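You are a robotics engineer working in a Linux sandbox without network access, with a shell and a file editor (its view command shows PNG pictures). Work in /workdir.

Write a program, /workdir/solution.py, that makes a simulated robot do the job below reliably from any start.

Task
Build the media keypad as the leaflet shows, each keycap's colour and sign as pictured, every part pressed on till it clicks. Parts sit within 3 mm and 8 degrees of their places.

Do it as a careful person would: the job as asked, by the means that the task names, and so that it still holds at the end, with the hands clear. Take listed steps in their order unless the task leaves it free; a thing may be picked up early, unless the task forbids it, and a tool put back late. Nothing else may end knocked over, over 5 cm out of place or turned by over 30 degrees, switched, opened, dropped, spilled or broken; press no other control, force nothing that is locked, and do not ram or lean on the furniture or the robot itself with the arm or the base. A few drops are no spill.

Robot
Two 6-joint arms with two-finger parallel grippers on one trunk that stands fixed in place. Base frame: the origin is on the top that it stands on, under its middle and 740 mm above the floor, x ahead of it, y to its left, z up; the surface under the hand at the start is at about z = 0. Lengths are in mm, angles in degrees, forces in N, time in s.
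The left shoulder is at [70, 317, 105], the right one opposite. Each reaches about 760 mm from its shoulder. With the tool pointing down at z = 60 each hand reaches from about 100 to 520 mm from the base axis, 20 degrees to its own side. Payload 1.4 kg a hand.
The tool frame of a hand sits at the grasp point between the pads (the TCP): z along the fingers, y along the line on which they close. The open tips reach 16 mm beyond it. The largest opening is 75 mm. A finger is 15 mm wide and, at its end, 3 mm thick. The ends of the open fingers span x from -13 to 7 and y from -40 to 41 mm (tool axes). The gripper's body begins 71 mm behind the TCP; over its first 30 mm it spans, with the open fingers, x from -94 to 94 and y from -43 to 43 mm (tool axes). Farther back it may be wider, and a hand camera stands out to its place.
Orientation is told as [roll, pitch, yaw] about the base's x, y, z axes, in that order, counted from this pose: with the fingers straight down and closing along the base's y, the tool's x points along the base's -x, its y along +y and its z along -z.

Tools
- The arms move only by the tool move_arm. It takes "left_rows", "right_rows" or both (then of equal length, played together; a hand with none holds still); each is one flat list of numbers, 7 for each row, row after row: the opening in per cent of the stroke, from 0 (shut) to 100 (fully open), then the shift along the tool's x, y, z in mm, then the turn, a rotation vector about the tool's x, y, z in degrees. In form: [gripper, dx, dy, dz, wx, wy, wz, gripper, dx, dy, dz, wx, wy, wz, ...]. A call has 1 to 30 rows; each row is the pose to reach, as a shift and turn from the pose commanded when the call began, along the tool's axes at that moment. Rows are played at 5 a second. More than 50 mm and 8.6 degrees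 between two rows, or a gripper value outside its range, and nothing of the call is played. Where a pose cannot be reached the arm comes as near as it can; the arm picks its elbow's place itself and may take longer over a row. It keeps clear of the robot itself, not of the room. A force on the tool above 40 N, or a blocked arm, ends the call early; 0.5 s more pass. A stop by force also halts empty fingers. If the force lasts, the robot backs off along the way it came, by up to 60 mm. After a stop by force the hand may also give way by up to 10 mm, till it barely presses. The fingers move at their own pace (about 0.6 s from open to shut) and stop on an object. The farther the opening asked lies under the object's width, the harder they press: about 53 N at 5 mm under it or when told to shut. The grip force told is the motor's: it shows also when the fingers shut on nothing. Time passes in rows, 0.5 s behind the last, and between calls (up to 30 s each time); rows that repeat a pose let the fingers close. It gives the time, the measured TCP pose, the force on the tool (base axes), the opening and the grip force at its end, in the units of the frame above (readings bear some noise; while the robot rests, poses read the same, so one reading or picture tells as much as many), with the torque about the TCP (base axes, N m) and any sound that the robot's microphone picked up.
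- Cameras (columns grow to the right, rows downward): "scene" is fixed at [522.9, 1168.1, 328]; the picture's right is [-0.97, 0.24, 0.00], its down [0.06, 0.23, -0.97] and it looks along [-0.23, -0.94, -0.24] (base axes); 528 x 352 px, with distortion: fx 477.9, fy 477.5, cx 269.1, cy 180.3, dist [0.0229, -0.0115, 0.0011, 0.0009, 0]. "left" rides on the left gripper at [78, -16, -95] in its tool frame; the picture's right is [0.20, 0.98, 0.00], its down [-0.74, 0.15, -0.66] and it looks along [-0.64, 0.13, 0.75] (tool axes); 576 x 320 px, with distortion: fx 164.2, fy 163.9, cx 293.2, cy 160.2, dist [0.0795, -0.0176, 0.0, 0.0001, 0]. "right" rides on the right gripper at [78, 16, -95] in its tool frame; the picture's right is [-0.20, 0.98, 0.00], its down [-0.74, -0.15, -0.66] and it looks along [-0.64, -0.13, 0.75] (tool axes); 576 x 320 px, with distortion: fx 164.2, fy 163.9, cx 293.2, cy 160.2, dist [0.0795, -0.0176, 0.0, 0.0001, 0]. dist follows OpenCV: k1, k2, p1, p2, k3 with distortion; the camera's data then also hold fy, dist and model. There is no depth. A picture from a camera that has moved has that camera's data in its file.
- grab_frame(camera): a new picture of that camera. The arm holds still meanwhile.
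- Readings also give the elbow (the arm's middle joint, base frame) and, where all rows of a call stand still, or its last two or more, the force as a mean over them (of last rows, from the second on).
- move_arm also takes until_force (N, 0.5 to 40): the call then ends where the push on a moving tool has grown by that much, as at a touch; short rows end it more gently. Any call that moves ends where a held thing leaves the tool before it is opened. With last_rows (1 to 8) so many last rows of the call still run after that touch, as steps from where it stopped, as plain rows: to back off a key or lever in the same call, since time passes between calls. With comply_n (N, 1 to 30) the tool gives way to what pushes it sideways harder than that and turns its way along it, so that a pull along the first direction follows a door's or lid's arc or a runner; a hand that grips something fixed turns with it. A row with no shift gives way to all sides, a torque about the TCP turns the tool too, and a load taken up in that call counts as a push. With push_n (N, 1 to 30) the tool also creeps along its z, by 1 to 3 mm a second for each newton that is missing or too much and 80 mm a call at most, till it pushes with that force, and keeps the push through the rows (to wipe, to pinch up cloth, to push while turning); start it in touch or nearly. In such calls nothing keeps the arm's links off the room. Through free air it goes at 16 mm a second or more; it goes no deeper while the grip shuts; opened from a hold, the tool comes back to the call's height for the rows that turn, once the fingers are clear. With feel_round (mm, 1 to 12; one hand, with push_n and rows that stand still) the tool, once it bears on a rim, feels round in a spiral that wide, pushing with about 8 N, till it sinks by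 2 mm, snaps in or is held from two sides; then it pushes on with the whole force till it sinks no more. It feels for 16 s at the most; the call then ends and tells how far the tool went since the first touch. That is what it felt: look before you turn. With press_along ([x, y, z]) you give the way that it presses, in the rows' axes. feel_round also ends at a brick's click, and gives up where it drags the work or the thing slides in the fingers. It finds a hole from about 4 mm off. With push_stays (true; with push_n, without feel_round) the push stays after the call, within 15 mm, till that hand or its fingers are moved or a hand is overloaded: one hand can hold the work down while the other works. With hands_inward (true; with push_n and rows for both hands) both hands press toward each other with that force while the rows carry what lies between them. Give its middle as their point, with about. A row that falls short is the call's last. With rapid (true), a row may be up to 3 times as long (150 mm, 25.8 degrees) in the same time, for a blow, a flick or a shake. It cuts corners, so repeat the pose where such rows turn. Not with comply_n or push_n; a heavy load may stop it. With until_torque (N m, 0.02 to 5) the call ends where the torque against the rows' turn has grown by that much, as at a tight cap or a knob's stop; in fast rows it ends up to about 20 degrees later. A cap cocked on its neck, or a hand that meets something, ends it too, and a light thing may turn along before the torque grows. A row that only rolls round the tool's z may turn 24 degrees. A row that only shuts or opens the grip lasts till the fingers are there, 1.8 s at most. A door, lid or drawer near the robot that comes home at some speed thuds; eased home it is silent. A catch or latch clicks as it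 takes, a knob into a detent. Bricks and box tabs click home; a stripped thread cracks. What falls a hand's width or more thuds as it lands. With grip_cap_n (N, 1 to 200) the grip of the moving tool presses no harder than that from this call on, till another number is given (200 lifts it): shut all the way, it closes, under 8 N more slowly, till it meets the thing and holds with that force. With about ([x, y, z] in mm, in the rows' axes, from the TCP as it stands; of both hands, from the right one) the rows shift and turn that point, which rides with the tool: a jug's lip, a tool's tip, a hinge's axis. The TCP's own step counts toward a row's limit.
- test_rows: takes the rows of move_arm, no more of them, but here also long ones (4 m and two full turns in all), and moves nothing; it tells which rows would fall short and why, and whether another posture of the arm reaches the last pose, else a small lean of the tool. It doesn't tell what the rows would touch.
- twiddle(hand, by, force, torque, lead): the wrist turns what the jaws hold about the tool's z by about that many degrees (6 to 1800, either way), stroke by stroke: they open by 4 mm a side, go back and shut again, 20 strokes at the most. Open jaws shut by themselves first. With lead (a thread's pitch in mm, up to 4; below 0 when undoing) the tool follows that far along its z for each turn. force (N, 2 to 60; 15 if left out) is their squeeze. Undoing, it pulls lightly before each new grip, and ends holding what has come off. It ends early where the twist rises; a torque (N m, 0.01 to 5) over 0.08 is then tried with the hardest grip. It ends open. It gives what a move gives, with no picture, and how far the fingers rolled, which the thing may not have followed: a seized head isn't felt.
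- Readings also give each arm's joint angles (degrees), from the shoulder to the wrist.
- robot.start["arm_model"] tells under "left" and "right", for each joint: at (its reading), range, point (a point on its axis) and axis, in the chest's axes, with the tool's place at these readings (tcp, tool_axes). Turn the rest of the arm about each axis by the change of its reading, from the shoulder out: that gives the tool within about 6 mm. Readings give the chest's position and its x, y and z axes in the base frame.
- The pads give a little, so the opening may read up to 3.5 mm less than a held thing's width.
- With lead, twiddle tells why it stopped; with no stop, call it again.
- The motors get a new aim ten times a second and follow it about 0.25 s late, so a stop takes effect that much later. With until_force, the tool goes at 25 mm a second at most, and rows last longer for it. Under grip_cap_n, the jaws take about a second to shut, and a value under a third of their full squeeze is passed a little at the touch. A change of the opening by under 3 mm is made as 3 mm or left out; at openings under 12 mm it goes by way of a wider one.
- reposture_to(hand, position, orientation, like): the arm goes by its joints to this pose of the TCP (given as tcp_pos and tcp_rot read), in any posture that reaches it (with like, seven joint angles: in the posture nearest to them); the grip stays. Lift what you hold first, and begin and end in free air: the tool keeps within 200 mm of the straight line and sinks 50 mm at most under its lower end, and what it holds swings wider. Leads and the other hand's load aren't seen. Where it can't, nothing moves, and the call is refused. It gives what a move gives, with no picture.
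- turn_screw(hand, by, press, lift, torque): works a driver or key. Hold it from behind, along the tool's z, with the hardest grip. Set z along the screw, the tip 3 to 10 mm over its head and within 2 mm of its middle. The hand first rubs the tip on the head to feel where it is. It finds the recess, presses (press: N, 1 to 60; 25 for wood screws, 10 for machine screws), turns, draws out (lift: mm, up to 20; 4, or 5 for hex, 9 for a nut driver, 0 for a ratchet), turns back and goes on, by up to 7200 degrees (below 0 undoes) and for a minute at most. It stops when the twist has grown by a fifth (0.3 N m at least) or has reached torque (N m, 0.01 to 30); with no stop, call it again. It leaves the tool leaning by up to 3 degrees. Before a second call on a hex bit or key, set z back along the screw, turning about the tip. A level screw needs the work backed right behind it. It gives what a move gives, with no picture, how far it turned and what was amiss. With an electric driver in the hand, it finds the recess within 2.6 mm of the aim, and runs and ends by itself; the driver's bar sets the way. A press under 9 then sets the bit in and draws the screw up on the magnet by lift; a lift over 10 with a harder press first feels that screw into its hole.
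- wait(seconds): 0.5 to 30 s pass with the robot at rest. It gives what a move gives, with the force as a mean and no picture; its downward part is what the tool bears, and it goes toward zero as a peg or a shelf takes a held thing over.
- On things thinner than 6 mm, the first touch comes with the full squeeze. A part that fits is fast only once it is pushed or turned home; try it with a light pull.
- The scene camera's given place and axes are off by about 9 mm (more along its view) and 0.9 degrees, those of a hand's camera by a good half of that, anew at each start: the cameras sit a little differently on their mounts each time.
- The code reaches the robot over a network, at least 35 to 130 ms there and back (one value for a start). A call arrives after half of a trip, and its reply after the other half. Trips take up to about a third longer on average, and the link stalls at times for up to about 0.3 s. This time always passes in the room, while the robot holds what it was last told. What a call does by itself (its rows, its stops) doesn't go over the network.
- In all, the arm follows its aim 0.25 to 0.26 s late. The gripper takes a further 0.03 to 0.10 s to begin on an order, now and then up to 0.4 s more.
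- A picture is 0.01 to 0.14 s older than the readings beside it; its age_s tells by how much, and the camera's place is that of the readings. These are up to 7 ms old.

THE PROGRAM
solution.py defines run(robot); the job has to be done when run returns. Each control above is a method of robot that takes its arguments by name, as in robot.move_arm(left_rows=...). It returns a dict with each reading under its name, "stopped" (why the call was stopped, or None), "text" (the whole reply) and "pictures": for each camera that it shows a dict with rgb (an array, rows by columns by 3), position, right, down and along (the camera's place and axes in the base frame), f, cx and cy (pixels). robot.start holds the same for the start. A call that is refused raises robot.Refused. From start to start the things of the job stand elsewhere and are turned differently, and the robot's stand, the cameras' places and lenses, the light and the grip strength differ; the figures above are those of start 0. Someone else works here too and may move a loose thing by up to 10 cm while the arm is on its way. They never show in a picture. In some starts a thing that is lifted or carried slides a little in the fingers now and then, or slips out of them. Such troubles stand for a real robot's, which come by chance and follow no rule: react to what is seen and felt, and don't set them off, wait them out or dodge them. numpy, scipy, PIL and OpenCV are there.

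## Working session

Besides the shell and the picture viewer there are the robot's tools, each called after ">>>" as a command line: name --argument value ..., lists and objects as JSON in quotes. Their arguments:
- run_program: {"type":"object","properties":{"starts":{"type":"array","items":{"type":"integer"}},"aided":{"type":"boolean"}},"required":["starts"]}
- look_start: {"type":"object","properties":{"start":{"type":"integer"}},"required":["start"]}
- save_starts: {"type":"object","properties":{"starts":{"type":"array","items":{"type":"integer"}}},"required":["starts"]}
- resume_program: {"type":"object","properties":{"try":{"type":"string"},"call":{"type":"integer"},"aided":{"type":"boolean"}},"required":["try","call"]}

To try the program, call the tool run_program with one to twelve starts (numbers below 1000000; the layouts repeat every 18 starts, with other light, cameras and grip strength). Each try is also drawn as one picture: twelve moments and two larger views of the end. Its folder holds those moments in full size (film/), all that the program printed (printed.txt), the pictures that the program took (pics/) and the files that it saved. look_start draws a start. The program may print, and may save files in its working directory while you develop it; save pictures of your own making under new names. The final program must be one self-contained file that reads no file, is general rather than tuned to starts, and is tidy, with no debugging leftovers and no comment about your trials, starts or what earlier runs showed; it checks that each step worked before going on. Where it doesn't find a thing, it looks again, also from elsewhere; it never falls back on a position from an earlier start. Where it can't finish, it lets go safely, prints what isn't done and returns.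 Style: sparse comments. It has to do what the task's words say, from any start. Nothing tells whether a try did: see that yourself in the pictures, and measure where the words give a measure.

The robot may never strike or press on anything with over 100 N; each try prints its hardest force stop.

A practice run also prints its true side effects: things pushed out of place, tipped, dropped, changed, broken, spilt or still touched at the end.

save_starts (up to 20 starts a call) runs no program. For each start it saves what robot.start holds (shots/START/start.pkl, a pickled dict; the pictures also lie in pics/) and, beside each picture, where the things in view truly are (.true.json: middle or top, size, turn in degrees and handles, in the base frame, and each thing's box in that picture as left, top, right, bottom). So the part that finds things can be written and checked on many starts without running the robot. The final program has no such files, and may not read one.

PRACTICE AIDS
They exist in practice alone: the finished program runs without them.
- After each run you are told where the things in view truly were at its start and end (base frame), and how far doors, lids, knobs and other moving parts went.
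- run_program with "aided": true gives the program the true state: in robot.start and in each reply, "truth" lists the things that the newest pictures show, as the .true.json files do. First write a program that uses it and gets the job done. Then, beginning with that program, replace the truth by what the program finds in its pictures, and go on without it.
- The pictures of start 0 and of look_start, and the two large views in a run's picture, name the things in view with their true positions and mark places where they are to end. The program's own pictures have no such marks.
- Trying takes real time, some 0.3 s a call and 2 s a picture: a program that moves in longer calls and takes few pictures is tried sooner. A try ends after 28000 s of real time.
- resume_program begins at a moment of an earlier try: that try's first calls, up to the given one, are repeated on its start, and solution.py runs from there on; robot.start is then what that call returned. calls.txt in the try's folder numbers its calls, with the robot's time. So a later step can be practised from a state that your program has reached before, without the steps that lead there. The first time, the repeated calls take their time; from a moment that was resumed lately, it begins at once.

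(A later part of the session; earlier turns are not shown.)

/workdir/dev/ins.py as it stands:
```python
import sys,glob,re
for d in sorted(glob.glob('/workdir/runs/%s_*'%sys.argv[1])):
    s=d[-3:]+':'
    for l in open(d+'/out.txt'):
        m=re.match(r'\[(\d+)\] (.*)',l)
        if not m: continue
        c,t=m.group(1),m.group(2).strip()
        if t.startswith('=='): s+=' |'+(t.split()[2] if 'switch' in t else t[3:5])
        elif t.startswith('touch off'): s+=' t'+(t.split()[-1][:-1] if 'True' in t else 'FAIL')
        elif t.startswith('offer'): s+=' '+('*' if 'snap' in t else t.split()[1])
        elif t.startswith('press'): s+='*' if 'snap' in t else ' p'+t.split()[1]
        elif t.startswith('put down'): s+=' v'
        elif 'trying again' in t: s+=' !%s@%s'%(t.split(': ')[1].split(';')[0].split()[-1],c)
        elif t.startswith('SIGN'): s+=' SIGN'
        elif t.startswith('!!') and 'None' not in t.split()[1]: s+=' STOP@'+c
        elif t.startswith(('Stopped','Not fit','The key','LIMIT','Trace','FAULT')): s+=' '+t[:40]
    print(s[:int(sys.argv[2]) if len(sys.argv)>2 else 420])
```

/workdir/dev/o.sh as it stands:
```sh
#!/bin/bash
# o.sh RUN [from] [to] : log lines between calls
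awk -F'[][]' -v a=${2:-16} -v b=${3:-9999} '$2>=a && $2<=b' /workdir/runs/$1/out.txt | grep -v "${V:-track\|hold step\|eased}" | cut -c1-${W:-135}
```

>>> run_program --starts '[315,316,317,318,319,320,321,322]'

```text
start 315: the program ran to its end; ended at 997 s after 598 calls; force stops 0; side effects: none; picture: runs/052_start315/film.png
truly, at the start (base frame, mm): keypad case middle [353.0, 360.0, 14.0], turned 129.0 degrees; key switch middle [586.0, 518.0, 8.0], turned -116.0 degrees; key switch middle [604.0, 433.0, 8.0], turned -32.0 degrees; key switch middle [625.0, 500.0, 8.0], turned -107.0 degrees; key switch middle [469.0, 406.0, 8.0], turned -109.0 degrees; key switch middle [496.0, 382.0, 8.0], turned 135.0 degrees; key switch middle [421.0, 451.0, 8.0], turned 86.0 degrees; blue keycap middle [206.0, 215.0, 9.0], turned -129.0 degrees; green keycap middle [274.0, 222.0, 9.0], turned -129.0 degrees; purple keycap middle [176.0, 178.0, 9.0], turned -129.0 degrees; yellow keycap middle [213.0, 148.0, 9.0], turned -129.0 degrees; red keycap middle [237.0, 252.0, 9.0], turned -129.0 degrees; white keycap middle [244.0, 185.0, 9.0], turned -129.0 degrees; display module middle [500.0, 497.0, 14.0], turned -121.0 degrees; copper knob middle [163.0, 124.0, 12.0], turned -129.0 degrees; keycap tray middle [210.0, 181.0, 5.0], turned -129.0 degrees
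truly, at the end (base frame, mm): keypad case middle [352.0, 360.0, 14.0], turned 129.0 degrees; key switch middle [382.0, 354.0, 19.0], turned -141.0 degrees; key switch middle [394.0, 339.0, 19.0], turned 39.0 degrees; key switch middle [370.0, 369.0, 19.0], turned 128.0 degrees; key switch middle [364.0, 315.0, 19.0], turned -141.0 degrees; key switch middle [340.0, 345.0, 19.0], turned 129.0 degrees; key switch middle [352.0, 330.0, 19.0], turned -51.0 degrees; blue keycap middle [364.0, 315.0, 28.0], turned 128.0 degrees; green keycap middle [352.0, 330.0, 28.0], turned 128.0 degrees; purple keycap middle [340.0, 345.0, 28.0], turned 128.0 degrees; yellow keycap middle [394.0, 339.0, 28.0], turned 128.0 degrees; red keycap middle [382.0, 354.0, 28.0], turned 129.0 degrees; white keycap middle [370.0, 369.0, 28.0], turned 128.0 degrees; display module middle [313.0, 377.0, 20.0], turned 128.0 degrees; copper knob middle [344.0, 402.0, 25.0], turned -110.0 degrees; switch holder middle [534.0, 560.0, 6.0], turned -121.0 degrees

start 316: the program ran to its end; ended at 1101 s after 637 calls; force stops 0; side effects: none; picture: runs/052_start316/film.png
truly, at the start (base frame, mm): keypad case middle [310.0, 305.0, 14.0], turned 58.0 degrees; key switch middle [523.0, 409.0, 9.0], turned 115.0 degrees; key switch middle [576.0, 416.0, 8.0], turned -81.0 degrees; key switch middle [496.0, 434.0, 14.0], turned -135.0 degrees; key switch middle [530.0, 536.0, 14.0], turned -135.0 degrees; key switch middle [383.0, 450.0, 8.0], turned -150.0 degrees; key switch middle [430.0, 362.0, 8.0], turned -105.0 degrees; blue keycap middle [177.0, 176.0, 9.0], turned -130.0 degrees; green keycap middle [245.0, 181.0, 9.0], turned -130.0 degrees; purple keycap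 middle [146.0, 139.0, 9.0], turned -130.0 degrees; yellow keycap middle [182.0, 108.0, 9.0], turned -130.0 degrees; red keycap middle [208.0, 213.0, 9.0], turned -130.0 degrees; white keycap middle [214.0, 145.0, 9.0], turned -130.0 degrees; display module middle [579.0, 544.0, 9.0], turned 72.0 degrees; copper knob middle [132.0, 86.0, 12.0], turned -130.0 degrees; keypad leaflet middle [462.0, 0.0, 133.0], turned -137.0 degrees
truly, at the end (base frame, mm): keypad case middle [310.0, 305.0, 14.0], turned 58.0 degrees; key switch middle [304.0, 259.0, 19.0], turned 149.0 degrees; key switch middle [324.0, 292.0, 19.0], turned -31.0 degrees; key switch middle [314.0, 275.0, 19.0], turned -122.0 degrees; blue keycap middle [271.0, 279.0, 28.0], turned 58.0 degrees; green keycap middle [281.0, 295.0, 28.0], turned 58.0 degrees; purple keycap middle [291.0, 312.0, 28.0], turned 58.0 degrees; yellow keycap middle [304.0, 259.0, 28.0], turned 59.0 degrees; red keycap middle [314.0, 275.0, 28.0], turned 58.0 degrees; white keycap middle [324.0, 292.0, 28.0], turned 57.0 degrees; display module middle [313.0, 348.0, 19.0], turned 58.0 degrees; copper knob middle [347.0, 327.0, 25.0], turned 12.0 degrees; switch holder middle [496.0, 465.0, 6.0], turned -136.0 degrees; keycap tray middle [180.0, 143.0, 5.0], turned -130.0 degrees; keypad leaflet middle [462.0, 0.0, 133.0], turned -137.0 degrees; yellow polishing cloth middle [766.0, 380.0, 18.0], its own corners [[804.0, 313.0, 1.0], [874.0, 362.0, 7.0], [690.0, 423.0, 1.0], [671.0, 297.0, 1.0]], 29% lying open

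start 317: the program ran to its end; ended at 1293 s after 840 calls; force stops 0; side effects: none; picture: runs/052_start317/film.png
truly, at the start (base frame, mm): keypad case middle [386.0, 308.0, 14.0], turned -94.0 degrees; key switch middle [639.0, 525.0, 8.0], turned 156.0 degrees; key switch middle [620.0, 458.0, 8.0], turned -77.0 degrees; key switch middle [577.0, 414.0, 8.0], turned 1.0 degrees; key switch middle [517.0, 585.0, 8.0], turned 158.0 degrees; key switch middle [447.0, 515.0, 8.0], turned 81.0 degrees; key switch middle [467.0, 403.0, 8.0], turned -44.0 degrees; blue keycap middle [184.0, 231.0, 9.0], turned -131.0 degrees; green keycap middle [252.0, 235.0, 9.0], turned -131.0 degrees; purple keycap middle [153.0, 194.0, 9.0], turned -131.0 degrees; yellow keycap middle [189.0, 163.0, 9.0], turned -131.0 degrees; red keycap middle [216.0, 267.0, 9.0], turned -131.0 degrees; white keycap middle [220.0, 199.0, 9.0], turned -131.0 degrees; display module middle [402.0, 456.0, 6.0], turned -60.0 degrees; copper knob middle [138.0, 141.0, 12.0], turned -131.0 degrees; switch holder middle [530.0, 502.0, 6.0], turned -135.0 degrees
truly, at the end (base frame, mm): keypad case middle [388.0, 307.0, 14.0], turned -94.0 degrees; key switch middle [369.0, 313.0, 19.0], turned 176.0 degrees; key switch middle [370.0, 332.0, 19.0], turned -4.0 degrees; key switch middle [407.0, 310.0, 19.0], turned 86.0 degrees; key switch middle [372.0, 351.0, 19.0], turned -4.0 degrees; key switch middle [408.0, 329.0, 19.0], turned 176.0 degrees; key switch middle [410.0, 348.0, 19.0], turned -4.0 degrees; blue keycap middle [410.0, 348.0, 28.0], turned -94.0 degrees; green keycap middle [408.0, 329.0, 28.0], turned -95.0 degrees; purple keycap middle [407.0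, 310.0, 28.0], turned -94.0 degrees; yellow keycap middle [372.0, 351.0, 28.0], turned -94.0 degrees; red keycap middle [370.0, 332.0, 28.0], turned -95.0 degrees; white keycap middle [369.0, 313.0, 28.0], turned -94.0 degrees; display module middle [405.0, 268.0, 19.0], turned -94.0 degrees; copper knob middle [365.0, 271.0, 25.0], turned -114.0 degrees; keycap tray middle [184.0, 202.0, 5.0], turned -131.0 degrees

start 318: the program ran to its end; ended at 1017 s after 653 calls; force stops 0; side effects: none; picture: runs/052_start318/film.png
truly, at the start (base frame, mm): keypad case middle [390.0, 297.0, 14.0], turned -43.0 degrees; key switch middle [606.0, 482.0, 8.0], turned 6.0 degrees; key switch middle [568.0, 407.0, 8.0], turned -165.0 degrees; key switch middle [513.0, 398.0, 8.0], turned 64.0 degrees; key switch middle [402.0, 468.0, 8.0], turned -146.0 degrees; key switch middle [375.0, 443.0, 8.0], turned -155.0 degrees; key switch middle [516.0, 579.0, 8.0], turned 154.0 degrees; blue keycap middle [156.0, 198.0, 9.0], turned -133.0 degrees; green keycap middle [224.0, 201.0, 9.0], turned -133.0 degrees; purple keycap middle [124.0, 163.0, 9.0], turned -133.0 degrees; yellow keycap middle [159.0, 130.0, 9.0], turned -133.0 degrees; red keycap middle [189.0, 233.0, 9.0], turned -133.0 degrees; white keycap middle [192.0, 165.0, 9.0], turned -133.0 degrees; display module middle [449.0, 500.0, 11.0], turned -11.0 degrees; copper knob middle [108.0, 110.0, 12.0], turned -133.0 degrees; keypad leaflet middle [455.0, 65.0, 133.0], turned -127.0 degrees
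truly, at the end (base frame, mm): keypad case middle [390.0, 298.0, 14.0], turned -44.0 degrees; key switch middle [374.0, 287.0, 19.0], turned -134.0 degrees; key switch middle [347.0, 313.0, 19.0], turned 137.0 degrees; key switch middle [401.0, 314.0, 19.0], turned 46.0 degrees; key switch middle [387.0, 328.0, 19.0], turned 46.0 degrees; key switch middle [373.0, 341.0, 19.0], turned 46.0 degrees; key switch middle [361.0, 300.0, 19.0], turned 135.0 degrees; blue keycap middle [373.0, 341.0, 28.0], turned -42.0 degrees; green keycap middle [387.0, 328.0, 28.0], turned -44.0 degrees; purple keycap middle [401.0, 314.0, 28.0], turned -44.0 degrees; yellow keycap middle [347.0, 313.0, 28.0], turned -43.0 degrees; red keycap middle [361.0, 300.0, 28.0], turned -43.0 degrees; white keycap middle [374.0, 287.0, 28.0], turned -44.0 degrees; display module middle [432.0, 286.0, 20.0], turned -43.0 degrees; copper knob middle [404.0, 257.0, 25.0], turned -115.0 degrees; keypad leaflet middle [455.0, 65.0, 133.0], turned -127.0 degrees

start 319: the program ran to its end; ended at 1212 s after 734 calls; force stops 0; side effects: none; picture: runs/052_start319/film.png
truly, at the start (base frame, mm): keypad case middle [292.0, 302.0, 14.0], turned -24.0 degrees; key switch middle [618.0, 446.0, 8.0], turned 127.0 degrees; key switch middle [517.0, 391.0, 8.0], turned 48.0 degrees; key switch middle [641.0, 473.0, 8.0], turned -106.0 degrees; key switch middle [471.0, 355.0, 8.0], turned -159.0 degrees; key switch middle [566.0, 557.0, 8.0], turned 73.0 degrees; key switch middle [509.0, 574.0, 8.0], turned -163.0 degrees; blue keycap middle [137.0, 195.0, 9.0], turned -136.0 degrees; green keycap middle [205.0, 194.0, 9.0], turned -136.0 degrees; purple keycap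 middle [103.0, 162.0, 9.0], turned -136.0 degrees; yellow keycap middle [136.0, 127.0, 9.0], turned -136.0 degrees; red keycap middle [172.0, 229.0, 9.0], turned -136.0 degrees; white keycap middle [171.0, 161.0, 9.0], turned -136.0 degrees; display module middle [420.0, 370.0, 6.0], turned -120.0 degrees; copper knob middle [84.0, 110.0, 12.0], turned -136.0 degrees; switch holder middle [495.0, 467.0, 6.0], turned -135.0 degrees
truly, at the end (base frame, mm): keypad case middle [292.0, 302.0, 14.0], turned -24.0 degrees; key switch middle [279.0, 329.0, 19.0], turned 66.0 degrees; key switch middle [262.0, 336.0, 19.0], turned -115.0 degrees; key switch middle [296.0, 321.0, 19.0], turned 67.0 degrees; blue keycap middle [262.0, 336.0, 28.0], turned -25.0 degrees; green keycap middle [279.0, 329.0, 28.0], turned -25.0 degrees; purple keycap middle [296.0, 321.0, 28.0], turned -25.0 degrees; yellow keycap middle [246.0, 302.0, 28.0], turned -24.0 degrees; red keycap middle [263.0, 294.0, 28.0], turned -24.0 degrees; white keycap middle [281.0, 286.0, 28.0], turned -24.0 degrees; display module middle [335.0, 305.0, 20.0], turned -23.0 degrees; copper knob middle [319.0, 268.0, 25.0], turned -148.0 degrees; keycap tray middle [133.0, 165.0, 5.0], turned -135.0 degrees; keypad leaflet middle [517.0, 120.0, 133.0], turned -130.0 degrees; switch holder middle [495.0, 467.0, 6.0], turned -135.0 degrees

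start 320: the program ran to its end; ended at 1049 s after 676 calls; force stops 0; side effects: none; picture: runs/052_start320/film.png
truly, at the start (base frame, mm): keypad case middle [341.0, 358.0, 14.0], turned -37.0 degrees; key switch middle [644.0, 429.0, 8.0], turned 112.0 degrees; key switch middle [605.0, 461.0, 8.0], turned 2.0 degrees; key switch middle [532.0, 470.0, 14.0], turned -135.0 degrees; key switch middle [461.0, 518.0, 8.0], turned 39.0 degrees; key switch middle [498.0, 561.0, 8.0], turned -95.0 degrees; key switch middle [511.0, 388.0, 8.0], turned 44.0 degrees; blue keycap middle [172.0, 225.0, 9.0], turned -132.0 degrees; green keycap middle [240.0, 228.0, 9.0], turned -132.0 degrees; purple keycap middle [140.0, 189.0, 9.0], turned -132.0 degrees; yellow keycap middle [176.0, 157.0, 9.0], turned -132.0 degrees; red keycap middle [205.0, 260.0, 9.0], turned -132.0 degrees; white keycap middle [208.0, 192.0, 9.0], turned -132.0 degrees; display module middle [568.0, 634.0, 6.0], turned 131.0 degrees; copper knob middle [124.0, 136.0, 12.0], turned -132.0 degrees; keycap tray middle [174.0, 191.0, 5.0], turned -132.0 degrees
truly, at the end (base frame, mm): keypad case middle [342.0, 358.0, 14.0], turned -38.0 degrees; key switch middle [327.0, 346.0, 19.0], turned 52.0 degrees; key switch middle [312.0, 357.0, 19.0], turned -38.0 degrees; key switch middle [350.0, 376.0, 19.0], turned 52.0 degrees; key switch middle [320.0, 399.0, 19.0], turned -128.0 degrees; key switch middle [297.0, 369.0, 19.0], turned -127.0 degrees; key switch middle [335.0, 387.0, 19.0], turned 53.0 degrees; blue keycap middle [320.0, 399.0, 28.0], turned -37.0 degrees; green keycap middle [335.0, 387.0, 28.0], turned -37.0 degrees; purple keycap middle [350.0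, 376.0, 28.0], turned -39.0 degrees; yellow keycap middle [297.0, 369.0, 28.0], turned -38.0 degrees; red keycap middle [312.0, 357.0, 28.0], turned -36.0 degrees; white keycap middle [327.0, 346.0, 28.0], turned -39.0 degrees; display module middle [384.0, 351.0, 19.0], turned -38.0 degrees; copper knob middle [360.0, 319.0, 25.0], turned -123.0 degrees; keycap tray middle [174.0, 191.0, 5.0], turned -132.0 degrees

start 321: the program ran to its end; ended at 1202 s after 691 calls; force stops 0; side effects: none; picture: runs/052_start321/film.png
truly, at the start (base frame, mm): keypad case middle [375.0, 267.0, 14.0], turned -7.0 degrees; key switch middle [594.0, 443.0, 8.0], turned -104.0 degrees; key switch middle [577.0, 376.0, 8.0], turned 165.0 degrees; key switch middle [616.0, 497.0, 8.0], turned -16.0 degrees; key switch middle [528.0, 589.0, 8.0], turned 108.0 degrees; key switch middle [484.0, 370.0, 8.0], turned 33.0 degrees; key switch middle [443.0, 504.0, 8.0], turned 101.0 degrees; blue keycap middle [143.0, 173.0, 9.0], turned -130.0 degrees; green keycap middle [211.0, 179.0, 9.0], turned -130.0 degrees; purple keycap middle [113.0, 136.0, 9.0], turned -130.0 degrees; yellow keycap middle [150.0, 105.0, 9.0], turned -130.0 degrees; red keycap middle [174.0, 210.0, 9.0], turned -130.0 degrees; white keycap middle [180.0, 142.0, 9.0], turned -130.0 degrees; display module middle [373.0, 448.0, 6.0], turned -83.0 degrees; copper knob middle [99.0, 82.0, 12.0], turned -130.0 degrees; keypad leaflet middle [488.0, 28.0, 133.0], turned -132.0 degrees
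truly, at the end (base frame, mm): keypad case middle [371.0, 273.0, 14.0], turned -12.0 degrees; key switch middle [352.0, 297.0, 19.0], turned 168.0 degrees; key switch middle [371.0, 293.0, 19.0], turned -102.0 degrees; key switch middle [334.0, 301.0, 19.0], turned 77.0 degrees; blue keycap middle [334.0, 301.0, 28.0], turned -11.0 degrees; green keycap middle [352.0, 297.0, 28.0], turned -11.0 degrees; purple keycap middle [371.0, 293.0, 28.0], turned -13.0 degrees; yellow keycap middle [326.0, 264.0, 28.0], turned -13.0 degrees; red keycap middle [344.0, 260.0, 28.0], turned -12.0 degrees; white keycap middle [363.0, 256.0, 28.0], turned -13.0 degrees; display module middle [413.0, 285.0, 20.0], turned -12.0 degrees; copper knob middle [404.0, 246.0, 25.0], turned -89.0 degrees; keypad leaflet middle [488.0, 28.0, 133.0], turned -132.0 degrees; switch holder middle [495.0, 467.0, 6.0], turned -135.0 degrees; keycap tray middle [146.0, 139.0, 5.0], turned -129.0 degrees; yellow polishing cloth middle [766.0, 380.0, 18.0], its own corners [[804.0, 313.0, 1.0], [874.0, 362.0, 7.0], [690.0, 423.0, 1.0], [671.0, 297.0, 1.0]], 29% lying open

start 322: the program ran to its end; ended at 948 s after 600 calls; force stops 0; side effects: none; picture: runs/052_start322/film.png
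truly, at the start (base frame, mm): keypad case middle [304.0, 298.0, 14.0], turned 39.0 degrees; key switch middle [595.0, 423.0, 8.0], turned -90.0 degrees; key switch middle [589.0, 593.0, 8.0], turned -112.0 degrees; key switch middle [559.0, 385.0, 8.0], turned 58.0 degrees; key switch middle [389.0, 412.0, 8.0], turned -88.0 degrees; key switch middle [417.0, 382.0, 8.0], turned 146.0 degrees; key switch middle [481.0, 356.0, 8.0], turned -151.0 degrees; blue keycap middle [149.0, 196.0, 9.0], turned -131.0 degrees; green keycap middle [217.0, 201.0, 9.0], turned -131.0 degrees; purple keycap middle [117.0, 160.0, 9.0], turned -131.0 degrees; yellow keycap middle [153.0, 129.0, 9.0], turned -131.0 degrees; red keycap middle [181.0, 232.0, 9.0], turned -131.0 degrees; white keycap middle [185.0, 165.0, 9.0], turned -131.0 degrees; display module middle [444.0, 416.0, 14.0], turned -135.0 degrees; copper knob middle [102.0, 107.0, 12.0], turned -131.0 degrees; switch holder middle [495.0, 467.0, 6.0], turned -135.0 degrees
truly, at the end (base frame, mm): keypad case middle [303.0, 298.0, 14.0], turned 39.0 degrees; key switch middle [312.0, 281.0, 19.0], turned -50.0 degrees; key switch middle [288.0, 310.0, 19.0], turned 40.0 degrees; blue keycap middle [259.0, 286.0, 28.0], turned 39.0 degrees; green keycap middle [274.0, 298.0, 28.0], turned 39.0 degrees; purple keycap middle [288.0, 310.0, 28.0], turned 39.0 degrees; yellow keycap middle [283.0, 257.0, 28.0], turned 40.0 degrees; red keycap middle [298.0, 269.0, 28.0], turned 39.0 degrees; white keycap middle [312.0, 281.0, 28.0], turned 40.0 degrees; display module middle [320.0, 338.0, 20.0], turned 38.0 degrees; copper knob middle [345.0, 307.0, 25.0], turned -124.0 degrees; switch holder middle [498.0,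 467.0, 6.0], turned -135.0 degrees; keycap tray middle [151.0, 162.0, 5.0], turned -131.0 degrees; keypad leaflet middle [479.0, -12.0, 133.0], turned -134.0 degrees; yellow polishing cloth middle [766.0, 380.0, 18.0], its own corners [[804.0, 313.0, 1.0], [874.0, 362.0, 7.0], [690.0, 423.0, 1.0], [671.0, 297.0, 1.0]], 29% lying open
```

```bash
cd /workdir; python dev/ins.py 052 1200; grep -h "track case" runs/052_start321/out.txt | awk '{gsub(/[\[\]]/," "); if (($4*$4+$5*$5)>6 || $7*$7>2) print}'
```

```text
315: |1 t0.0 1.1* |2 t-1.3 1.1* |3 t-0.5 1.2* |4 v t-0.2 0.5* |5 v t-0.6 0.8* |6 v t-0.5 0.8* |bl t-0.4 * |gr t-0.0 * |pu t0.3 * |ye t0.3 * |re t0.7 * |wh t0.6 * |di t-0.7 * |kn t2.6 * The keypad is built.
316: |1 t0.1 2.3* |2 t0.1 0.8* |3 t0.2 0.9* |4 v t1.2 0.7* |5 v t-0.9 0.8* |6 v t-0.6 0.9* |bl t0.7 * |gr t-0.2 * |pu t-0.5 * |ye t-0.0 * |re t-0.7 * |wh t-0.3 * |di v t0.3 * |kn t-0.4 * The keypad is built.
317: |1 t-1.6 6.2 6.3 6.5 6.1 6.1 6.2 6.6 5.9 v t-1.9 5.9 v t-1.4 1.0* |2 t-2.4 6.2 0.3* |3 v t-1.4 0.7* |4 v t-1.6 1.1* |5 v t-1.1 1.0* |6 v t-1.0 5.5 0.8* |bl v t-0.7 * |gr t-0.9 * |pu v t-1.2 * |ye t-0.3 4.5 * |re t-0.8 * |wh t0.0 * |di t-0.3 * |kn t-0.3 * The keypad is built.
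318: |1 t-1.8 0.8* |2 t-2.0 1.2* |3 t-1.0 0.8* |4 v t-1.8 0.7* |5 v t-2.1 0.7* |6 v t-1.4 1.6* |bl t-1.4 * |gr t-0.7 * |pu v t-1.1 * |ye t-1.2 * |re t-0.5 * |wh t-1.1 * |di v t-2.0 * |kn t-1.5 * The keypad is built.
319: |1 t0.0 2.2* |2 t0.5 2.0* |3 v t-0.9 1.0* |4 v t0.1 0.7* |5 v t-0.6 0.6* |6 v t-0.7 0.9* |bl v t0.3 * |gr t0.5 * |pu v !something@484 t-0.6 * |ye t-0.3 * |re v t-0.1 * |wh t0.2 * |di v t0.1 * |kn !something@701 t-0.9 * The keypad is built.
320: |1 t-1.2 1.1* |2 t-0.6 1.4* |3 t-0.7 1.0* |4 v t-1.5 1.1* |5 v t-1.5 0.5* |6 v t-1.4 0.6* |bl v t0.4 * |gr t-0.4 * |pu v t-1.2 * |ye t-0.7 * |re t-0.4 * |wh t-1.2 * |di v t-0.9 * |kn t-1.1 * The keypad is built.
321: |1 t-0.1 2.1* |2 !something@83 v t-1.2 0.7* |3 v t-1.6 0.4* |4 t-1.0 6.0 0.3* |5 v t-1.9 1.1* |6 t-0.3 1.1* |bl t-0.5 * |gr t-1.0 * |pu t-1.0 * |ye t-1.3 * |re t-0.4 * |wh t-0.3 * |di t-0.3 * |kn t-2.6 10.3 * The keypad is built.
322: |1 t-0.8 0.8* |2 t-0.7 0.6* |3 v t-0.9 0.6* |4 v t-0.4 0.8* |5 v t-0.3 1.6* |6 v t0.6 0.9* |bl t0.2 * |gr t-0.2 * |pu t-0.1 * |ye t-0.6 * |re t0.1 * |wh t0.3 * |di t-0.4 * |kn t0.1 * The keypad is built.
 623     track case  -0.1 -3.2 0.8 0.1  c 0.14
```

View /workdir/runs/052_start321/film.png

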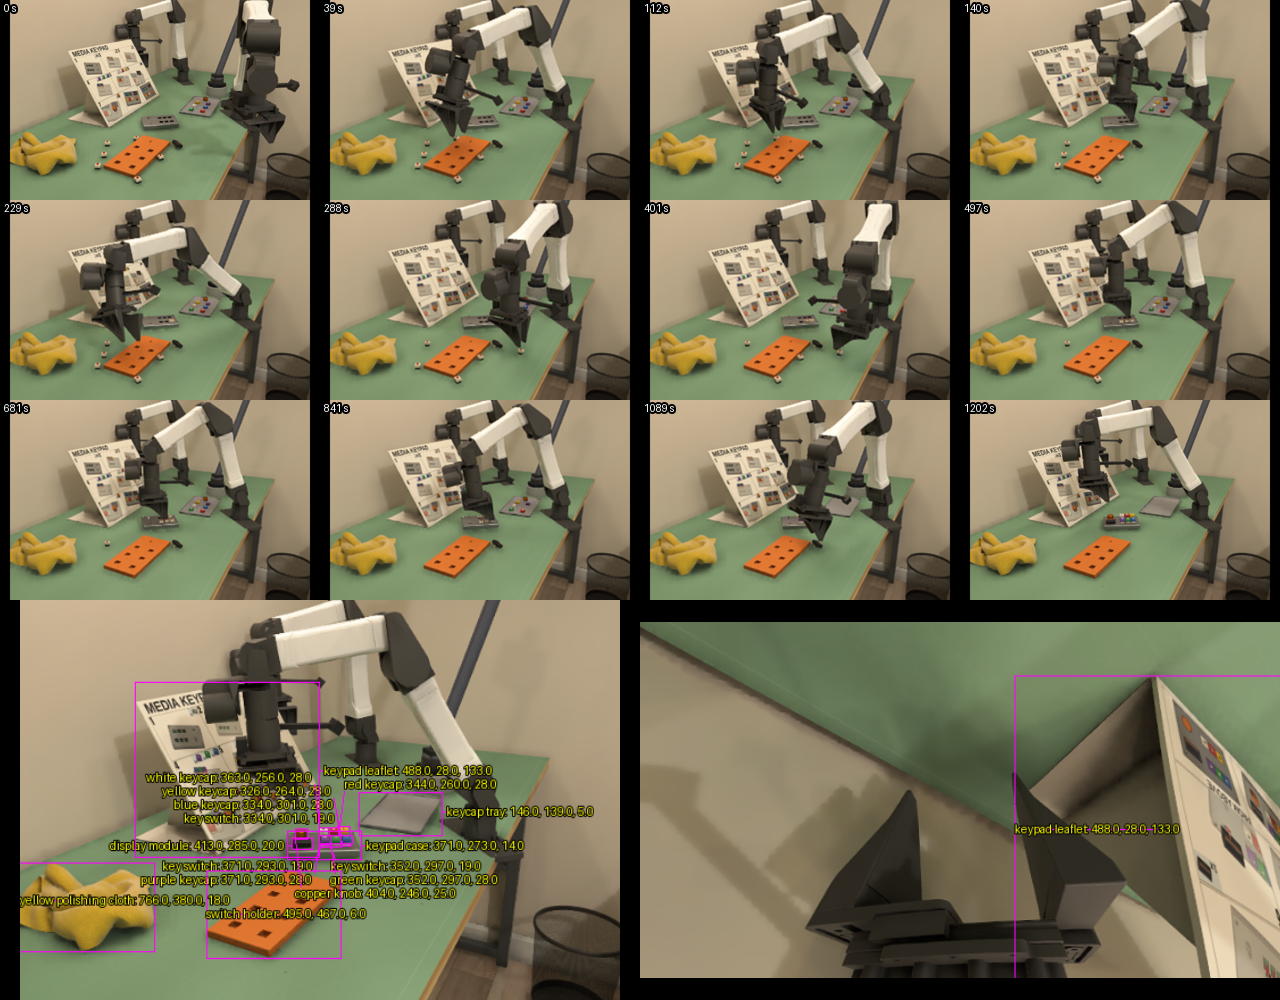

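```bash
cd /workdir; V="eased\|TUG" W=130 bash dev/o.sh 052_start317 0 235 | cut -c1-130
```

```text
[2] found case [395 306 -90]
[2] agreed 1 of 1 ['[9 9]']
[4] agreed 2 of 2 ['[7 7]']
[6] agreed 3 of 3 ['[12 12]']
[8] agreed 4 of 4 ['[11 11]']
[11] found holder [514 515 47]
[11] agreed 1 of 1 ['[11 11 9 9]']
[13] agreed 2 of 2 ['[10 10 7 7]']
[15] agreed 3 of 3 ['[8 8 10 10]']
[17] found tray [171 197 51]
[17] survey {'case': '[368 316 -92]', 'holder': '[512 514 -133]', 'tray': '[171 197 51]', 'leaflet': '[511 53 -135]'} [('kno', '[1
[17] == switch 1 t 52 cpu 46
[20]    track holder [-3.6 0.0 0.0 0.2] c 0.10
[20]   examine [447.3 413.3 8.0] y50 t0 m0.54 fl(0, False) lean0 moved 3.8 
[20]   grasp c3.0 p7 sk0 o25 cov28 drop None r404
[26]   grip err [1.5 1.3 -0.2] dz 0.0
[28]    hold step [-0.3 -0.1 0.1] [0.0 0.1 0.6] at [2.3 -0.1 16.2] w 14.6 sure True
[31]    track case [1.2 -0.8 -0.0 -0.2] c 0.10
[31]    hold step [0.9 0.6 -0.1] [0.1 0.1 0.0] at [3.2 0.5 16.0] w 14.6 sure True
[34]      settled part [-0.1 -8.3 7.7] t1 F0
[35]      sink part [0.3 -10.4 4.4] t1 F3
[36]   touch off True [1.1 -0.2 -1.6]
[38]    track case [-0.5 0.2 -0.0 -0.1] c 0.09
[38]    hold step [-0.6 0.3 0.1] [0.1 0.2 0.0] at [3.7 0.6 14.5] w 14.6 sure True
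[39]      settled part [-0.2 0.8 9.6] t0 F-0
[40]      sink part [0.0 0.2 5.5] t1 F6
[41]      wiggled part [0.8 1.1 5.1] t2 F10
[41]   offer 6.2 
[45]    track case [-0.4 -0.1 0.0 0.0] c 0.09
[45]    hold step [0.1 -0.1 0.0] [-0.0 0.1 -0.2] at [3.8 0.5 14.5] w 14.6 sure True
[49]      unsettled part [0.7 0.3 8.9] t1 F0
[53]      unsettled part [-0.4 -0.2 8.4] t1 F-0
[54]      sink part [-0.6 0.4 5.5] t1 F7
[55]      wiggled part [-0.0 0.8 5.2] t2 F10
[55]   offer 6.3 
[59]    track case [0.2 1.1 0.0 0.2] c 0.09
[59]    hold step [0.1 -0.1 0.0] [0.0 0.1 -0.1] at [3.8 0.5 14.5] w 14.6 sure True
[63]      unsettled part [0.3 0.3 9.0] t0 F0
[66]      settled part [0.7 1.1 8.1] t0 F-1
[67]      sink part [0.8 0.5 5.6] t1 F5
[68]      wiggled part [0.8 1.4 5.4] t2 F9
[68]   offer 6.5 
[72]    track case [0.2 -1.3 0.0 -0.2] c 0.09
[72]    hold step [0.0 -0.0 0.0] [-0.0 0.1 -0.1] at [3.7 0.6 14.6] w 14.6 sure True
[76]      unsettled part [-1.0 0.4 9.2] t0 F0
[76]      settled part [-1.0 0.4 9.2] t0 F0
[77]      sink part [0.3 -0.3 5.5] t0 F4
[78]      wiggled part [0.2 0.4 5.1] t1 F10
[78]   offer 6.1 
[82]    track case [-0.1 0.8 0.0 0.2] c 0.09
[82]    hold step [0.1 -0.1 0.0] [-0.0 0.1 -0.2] at [3.8 0.5 14.5] w 14.6 sure True
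[85]      settled part [-0.1 -0.2 9.3] t0 F-2
[86]      sink part [-0.5 -0.4 5.6] t1 F5
[87]      wiggled part [-0.1 0.9 5.1] t2 F10
[87]   offer 6.1 
[91]    track case [-0.3 -0.4 0.0 -0.2] c 0.09
[91]    hold step [-0.1 0.1 0.0] [0.0 0.1 0.1] at [3.6 0.7 14.6] w 14.6 sure True
[92]      settled part [-0.3 0.9 8.7] t0 F-0
[93]      sink part [-0.3 0.3 5.6] t1 F4
[94]      wiggled part [-0.3 1.8 5.2] t2 F9
[94]   offer 6.2 
[98]    track case [0.5 -0.4 0.0 -0.0] c 0.09
[98]    hold step [-0.0 0.1 0.0] [0.0 0.2 0.0] at [3.7 0.7 14.6] w 14.6 sure True
[99]      settled part [2.0 0.5 8.3] t1 F0
[100]      sink part [1.7 0.6 5.6] t1 F4
[101]      wiggled part [1.7 1.5 5.3] t2 F9
[101]   offer 6.6 
[105]    track case [-0.3 1.2 0.0 0.2] c 0.08
[105]    hold step [0.1 -0.0 0.0] [-0.0 0.2 -0.0] at [3.8 0.6 14.5] w 14.6 sure True
[107]      settled part [-2.3 0.2 9.5] t0 F0
[108]      sink part [-2.0 -1.1 5.4] t1 F6
[109]      wiggled part [-1.7 -0.8 5.0] t2 F10
[109]   offer 5.9 
[111]   put down at [290 493] tilt hand 7 part 0
[115]   feel 1.2 F9
[121]   examine [290.9 494.0 8.1] y40 t0 m0.69 fl(0, False) lean0 moved 1.7 
[121]   grasp c0.4 p0 sk0 o25 cov28 drop 5.6 r303
[125]   feel -0.5 F4
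[130]   grip err [-0.3 0.1 0.6] dz -0.6
[132]    hold step [-0.2 0.2 -0.0] [0.0 0.1 0.5] at [1.5 0.2 15.5] w 14.9 sure True
[135]    track case [0.6 -1.2 0.2 -0.1] c 0.10
[135]    hold step [0.1 -0.2 0.0] [-0.0 -0.0 0.2] at [1.6 0.0 15.5] w 14.9 sure True
[138]      settled part [-0.0 -8.3 8.2] t0 F-2
[139]      sink part [-0.1 -9.5 4.0] t1 F3
[140]   touch off True [1.3 -0.3 -1.9]
[142]    track case [-0.3 -0.9 0.0 -0.2] c 0.10
[142]    hold step [0.1 -0.2 0.0] [-0.1 0.1 0.4] at [3.0 -0.2 13.6] w 14.9 sure True
[144]      settled part [-0.4 1.2 7.9] t0 F-1
[145]      sink part [-0.1 0.6 5.4] t1 F5
[146]      wiggled part [0.7 1.2 5.1] t2 F8
[146]   offer 5.9 
[148]   put down at [290 493] tilt hand 0 part 0
[152]   feel 0.9 F4
[158]   examine [289.2 493.8 8.0] y102 t0 m0.65 fl(0, False) lean0 moved 1.2 
[158]   grasp c0.6 p0 sk0 o25 cov28 drop 5.5 r301
[162]   feel -0.4 F7
[164]   grip err [0.6 0.5 -0.3] dz 0.3
[166]    hold step [-0.8 0.5 -0.0] [0.0 0.0 0.2] at [0.2 0.5 16.5] w 14.7 sure True
[169]    track case [0.5 0.5 -0.2 0.1] c 0.09
[169]    hold step [0.4 -0.4 0.0] [-0.2 -0.1 0.2] at [0.6 0.2 16.5] w 14.7 sure True
[172]      settled part [-0.1 -7.7 9.0] t1 F1
[173]      sink part [0.1 -9.3 4.7] t1 F3
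[174]      sink part [0.2 -9.3 4.3] t1 F4
[175]   touch off True [1.0 -0.2 -1.4]
[177]    track case [-0.5 -0.2 -0.0 -0.0] c 0.09
[177]    hold step [0.3 -0.4 0.0] [-0.2 0.2 0.5] at [1.6 -0.0 15.1] w 14.7 sure True
[181]      unsettled part [1.2 0.1 9.1] t1 F0
[183]      settled part [-0.1 0.5 9.1] t1 F0
[184]      sink part [0.4 -2.0 0.7] t2 F3
[184]   offer 1.0 
[191]      settled tip [-0.2 0.5 3.1] F1
[192]      sink tip [-0.2 -0.2 -0.5] F3
[192]   feel -0.9 F3
[193]    !! None snap F [-0.5 1.8 12.7] w 0.0
[193]      push 20 tip [1.3 1.0 -4.0] F13
[195]   press True snap
[196] == switch 2 t 348 cpu 79
[200]    track holder [4.1 2.6 0.0 -0.6] c 0.09
[200]   examine [428.2 526.5 8.1] y-8 t0 m0.51 fl(0, False) lean0 moved 3.3 
[200]   grasp c2.6 p0 sk0 o25 cov28 drop None r433
[207]   grip err [-0.5 0.3 0.1] dz -0.1
[209]    hold step [-1.7 0.8 -0.0] [0.1 0.2 0.0] at [1.1 0.8 17.2] w 14.6 sure True
[212]    track case [-0.2 0.2 0.3 0.1] c 0.09
[212]    hold step [0.2 -0.5 0.0] [-0.1 -0.1 0.2] at [1.3 0.3 17.2] w 14.6 sure True
[217]      unsettled part [-0.5 -7.8 8.8] t1 F0
[217]      settled part [-0.5 -7.8 8.8] t1 F0
[218]      sink part [-0.1 -8.9 3.7] t1 F2
[219]      sink part [-0.1 -9.2 3.5] t1 F3
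[220]      sink part [-0.1 -9.1 3.3] t2 F5
[221]   touch off True [1.7 -0.4 -2.4]
[223]    track case [-0.2 -0.7 -0.0 -0.2] c 0.08
[223]    hold step [0.1 -0.5 0.0] [-0.1 0.1 0.1] at [3.0 -0.1 14.8] w 14.6 sure True
[225]      settled part [0.0 1.1 8.8] t0 F-0
[226]      sink part [-0.2 0.4 5.4] t2 F5
[227]      wiggled part [0.7 1.2 5.2] t2 F10
[227]   offer 6.2 
[231]    track case [-0.2 1.5 0.0 0.2] c 0.08
[231]    hold step [-0.0 -0.4 -0.0] [-0.2 -0.0 0.3] at [2.9 0.0 14.8] w 14.6 sure True
[233]      settled part [-0.2 0.2 8.0] t0 F0
[234]      sink part [-0.2 0.1 5.5] t1 F5
[235]      wiggled part [2.2 -0.6 -0.1] t2 F5
[235]   offer 0.3 
```

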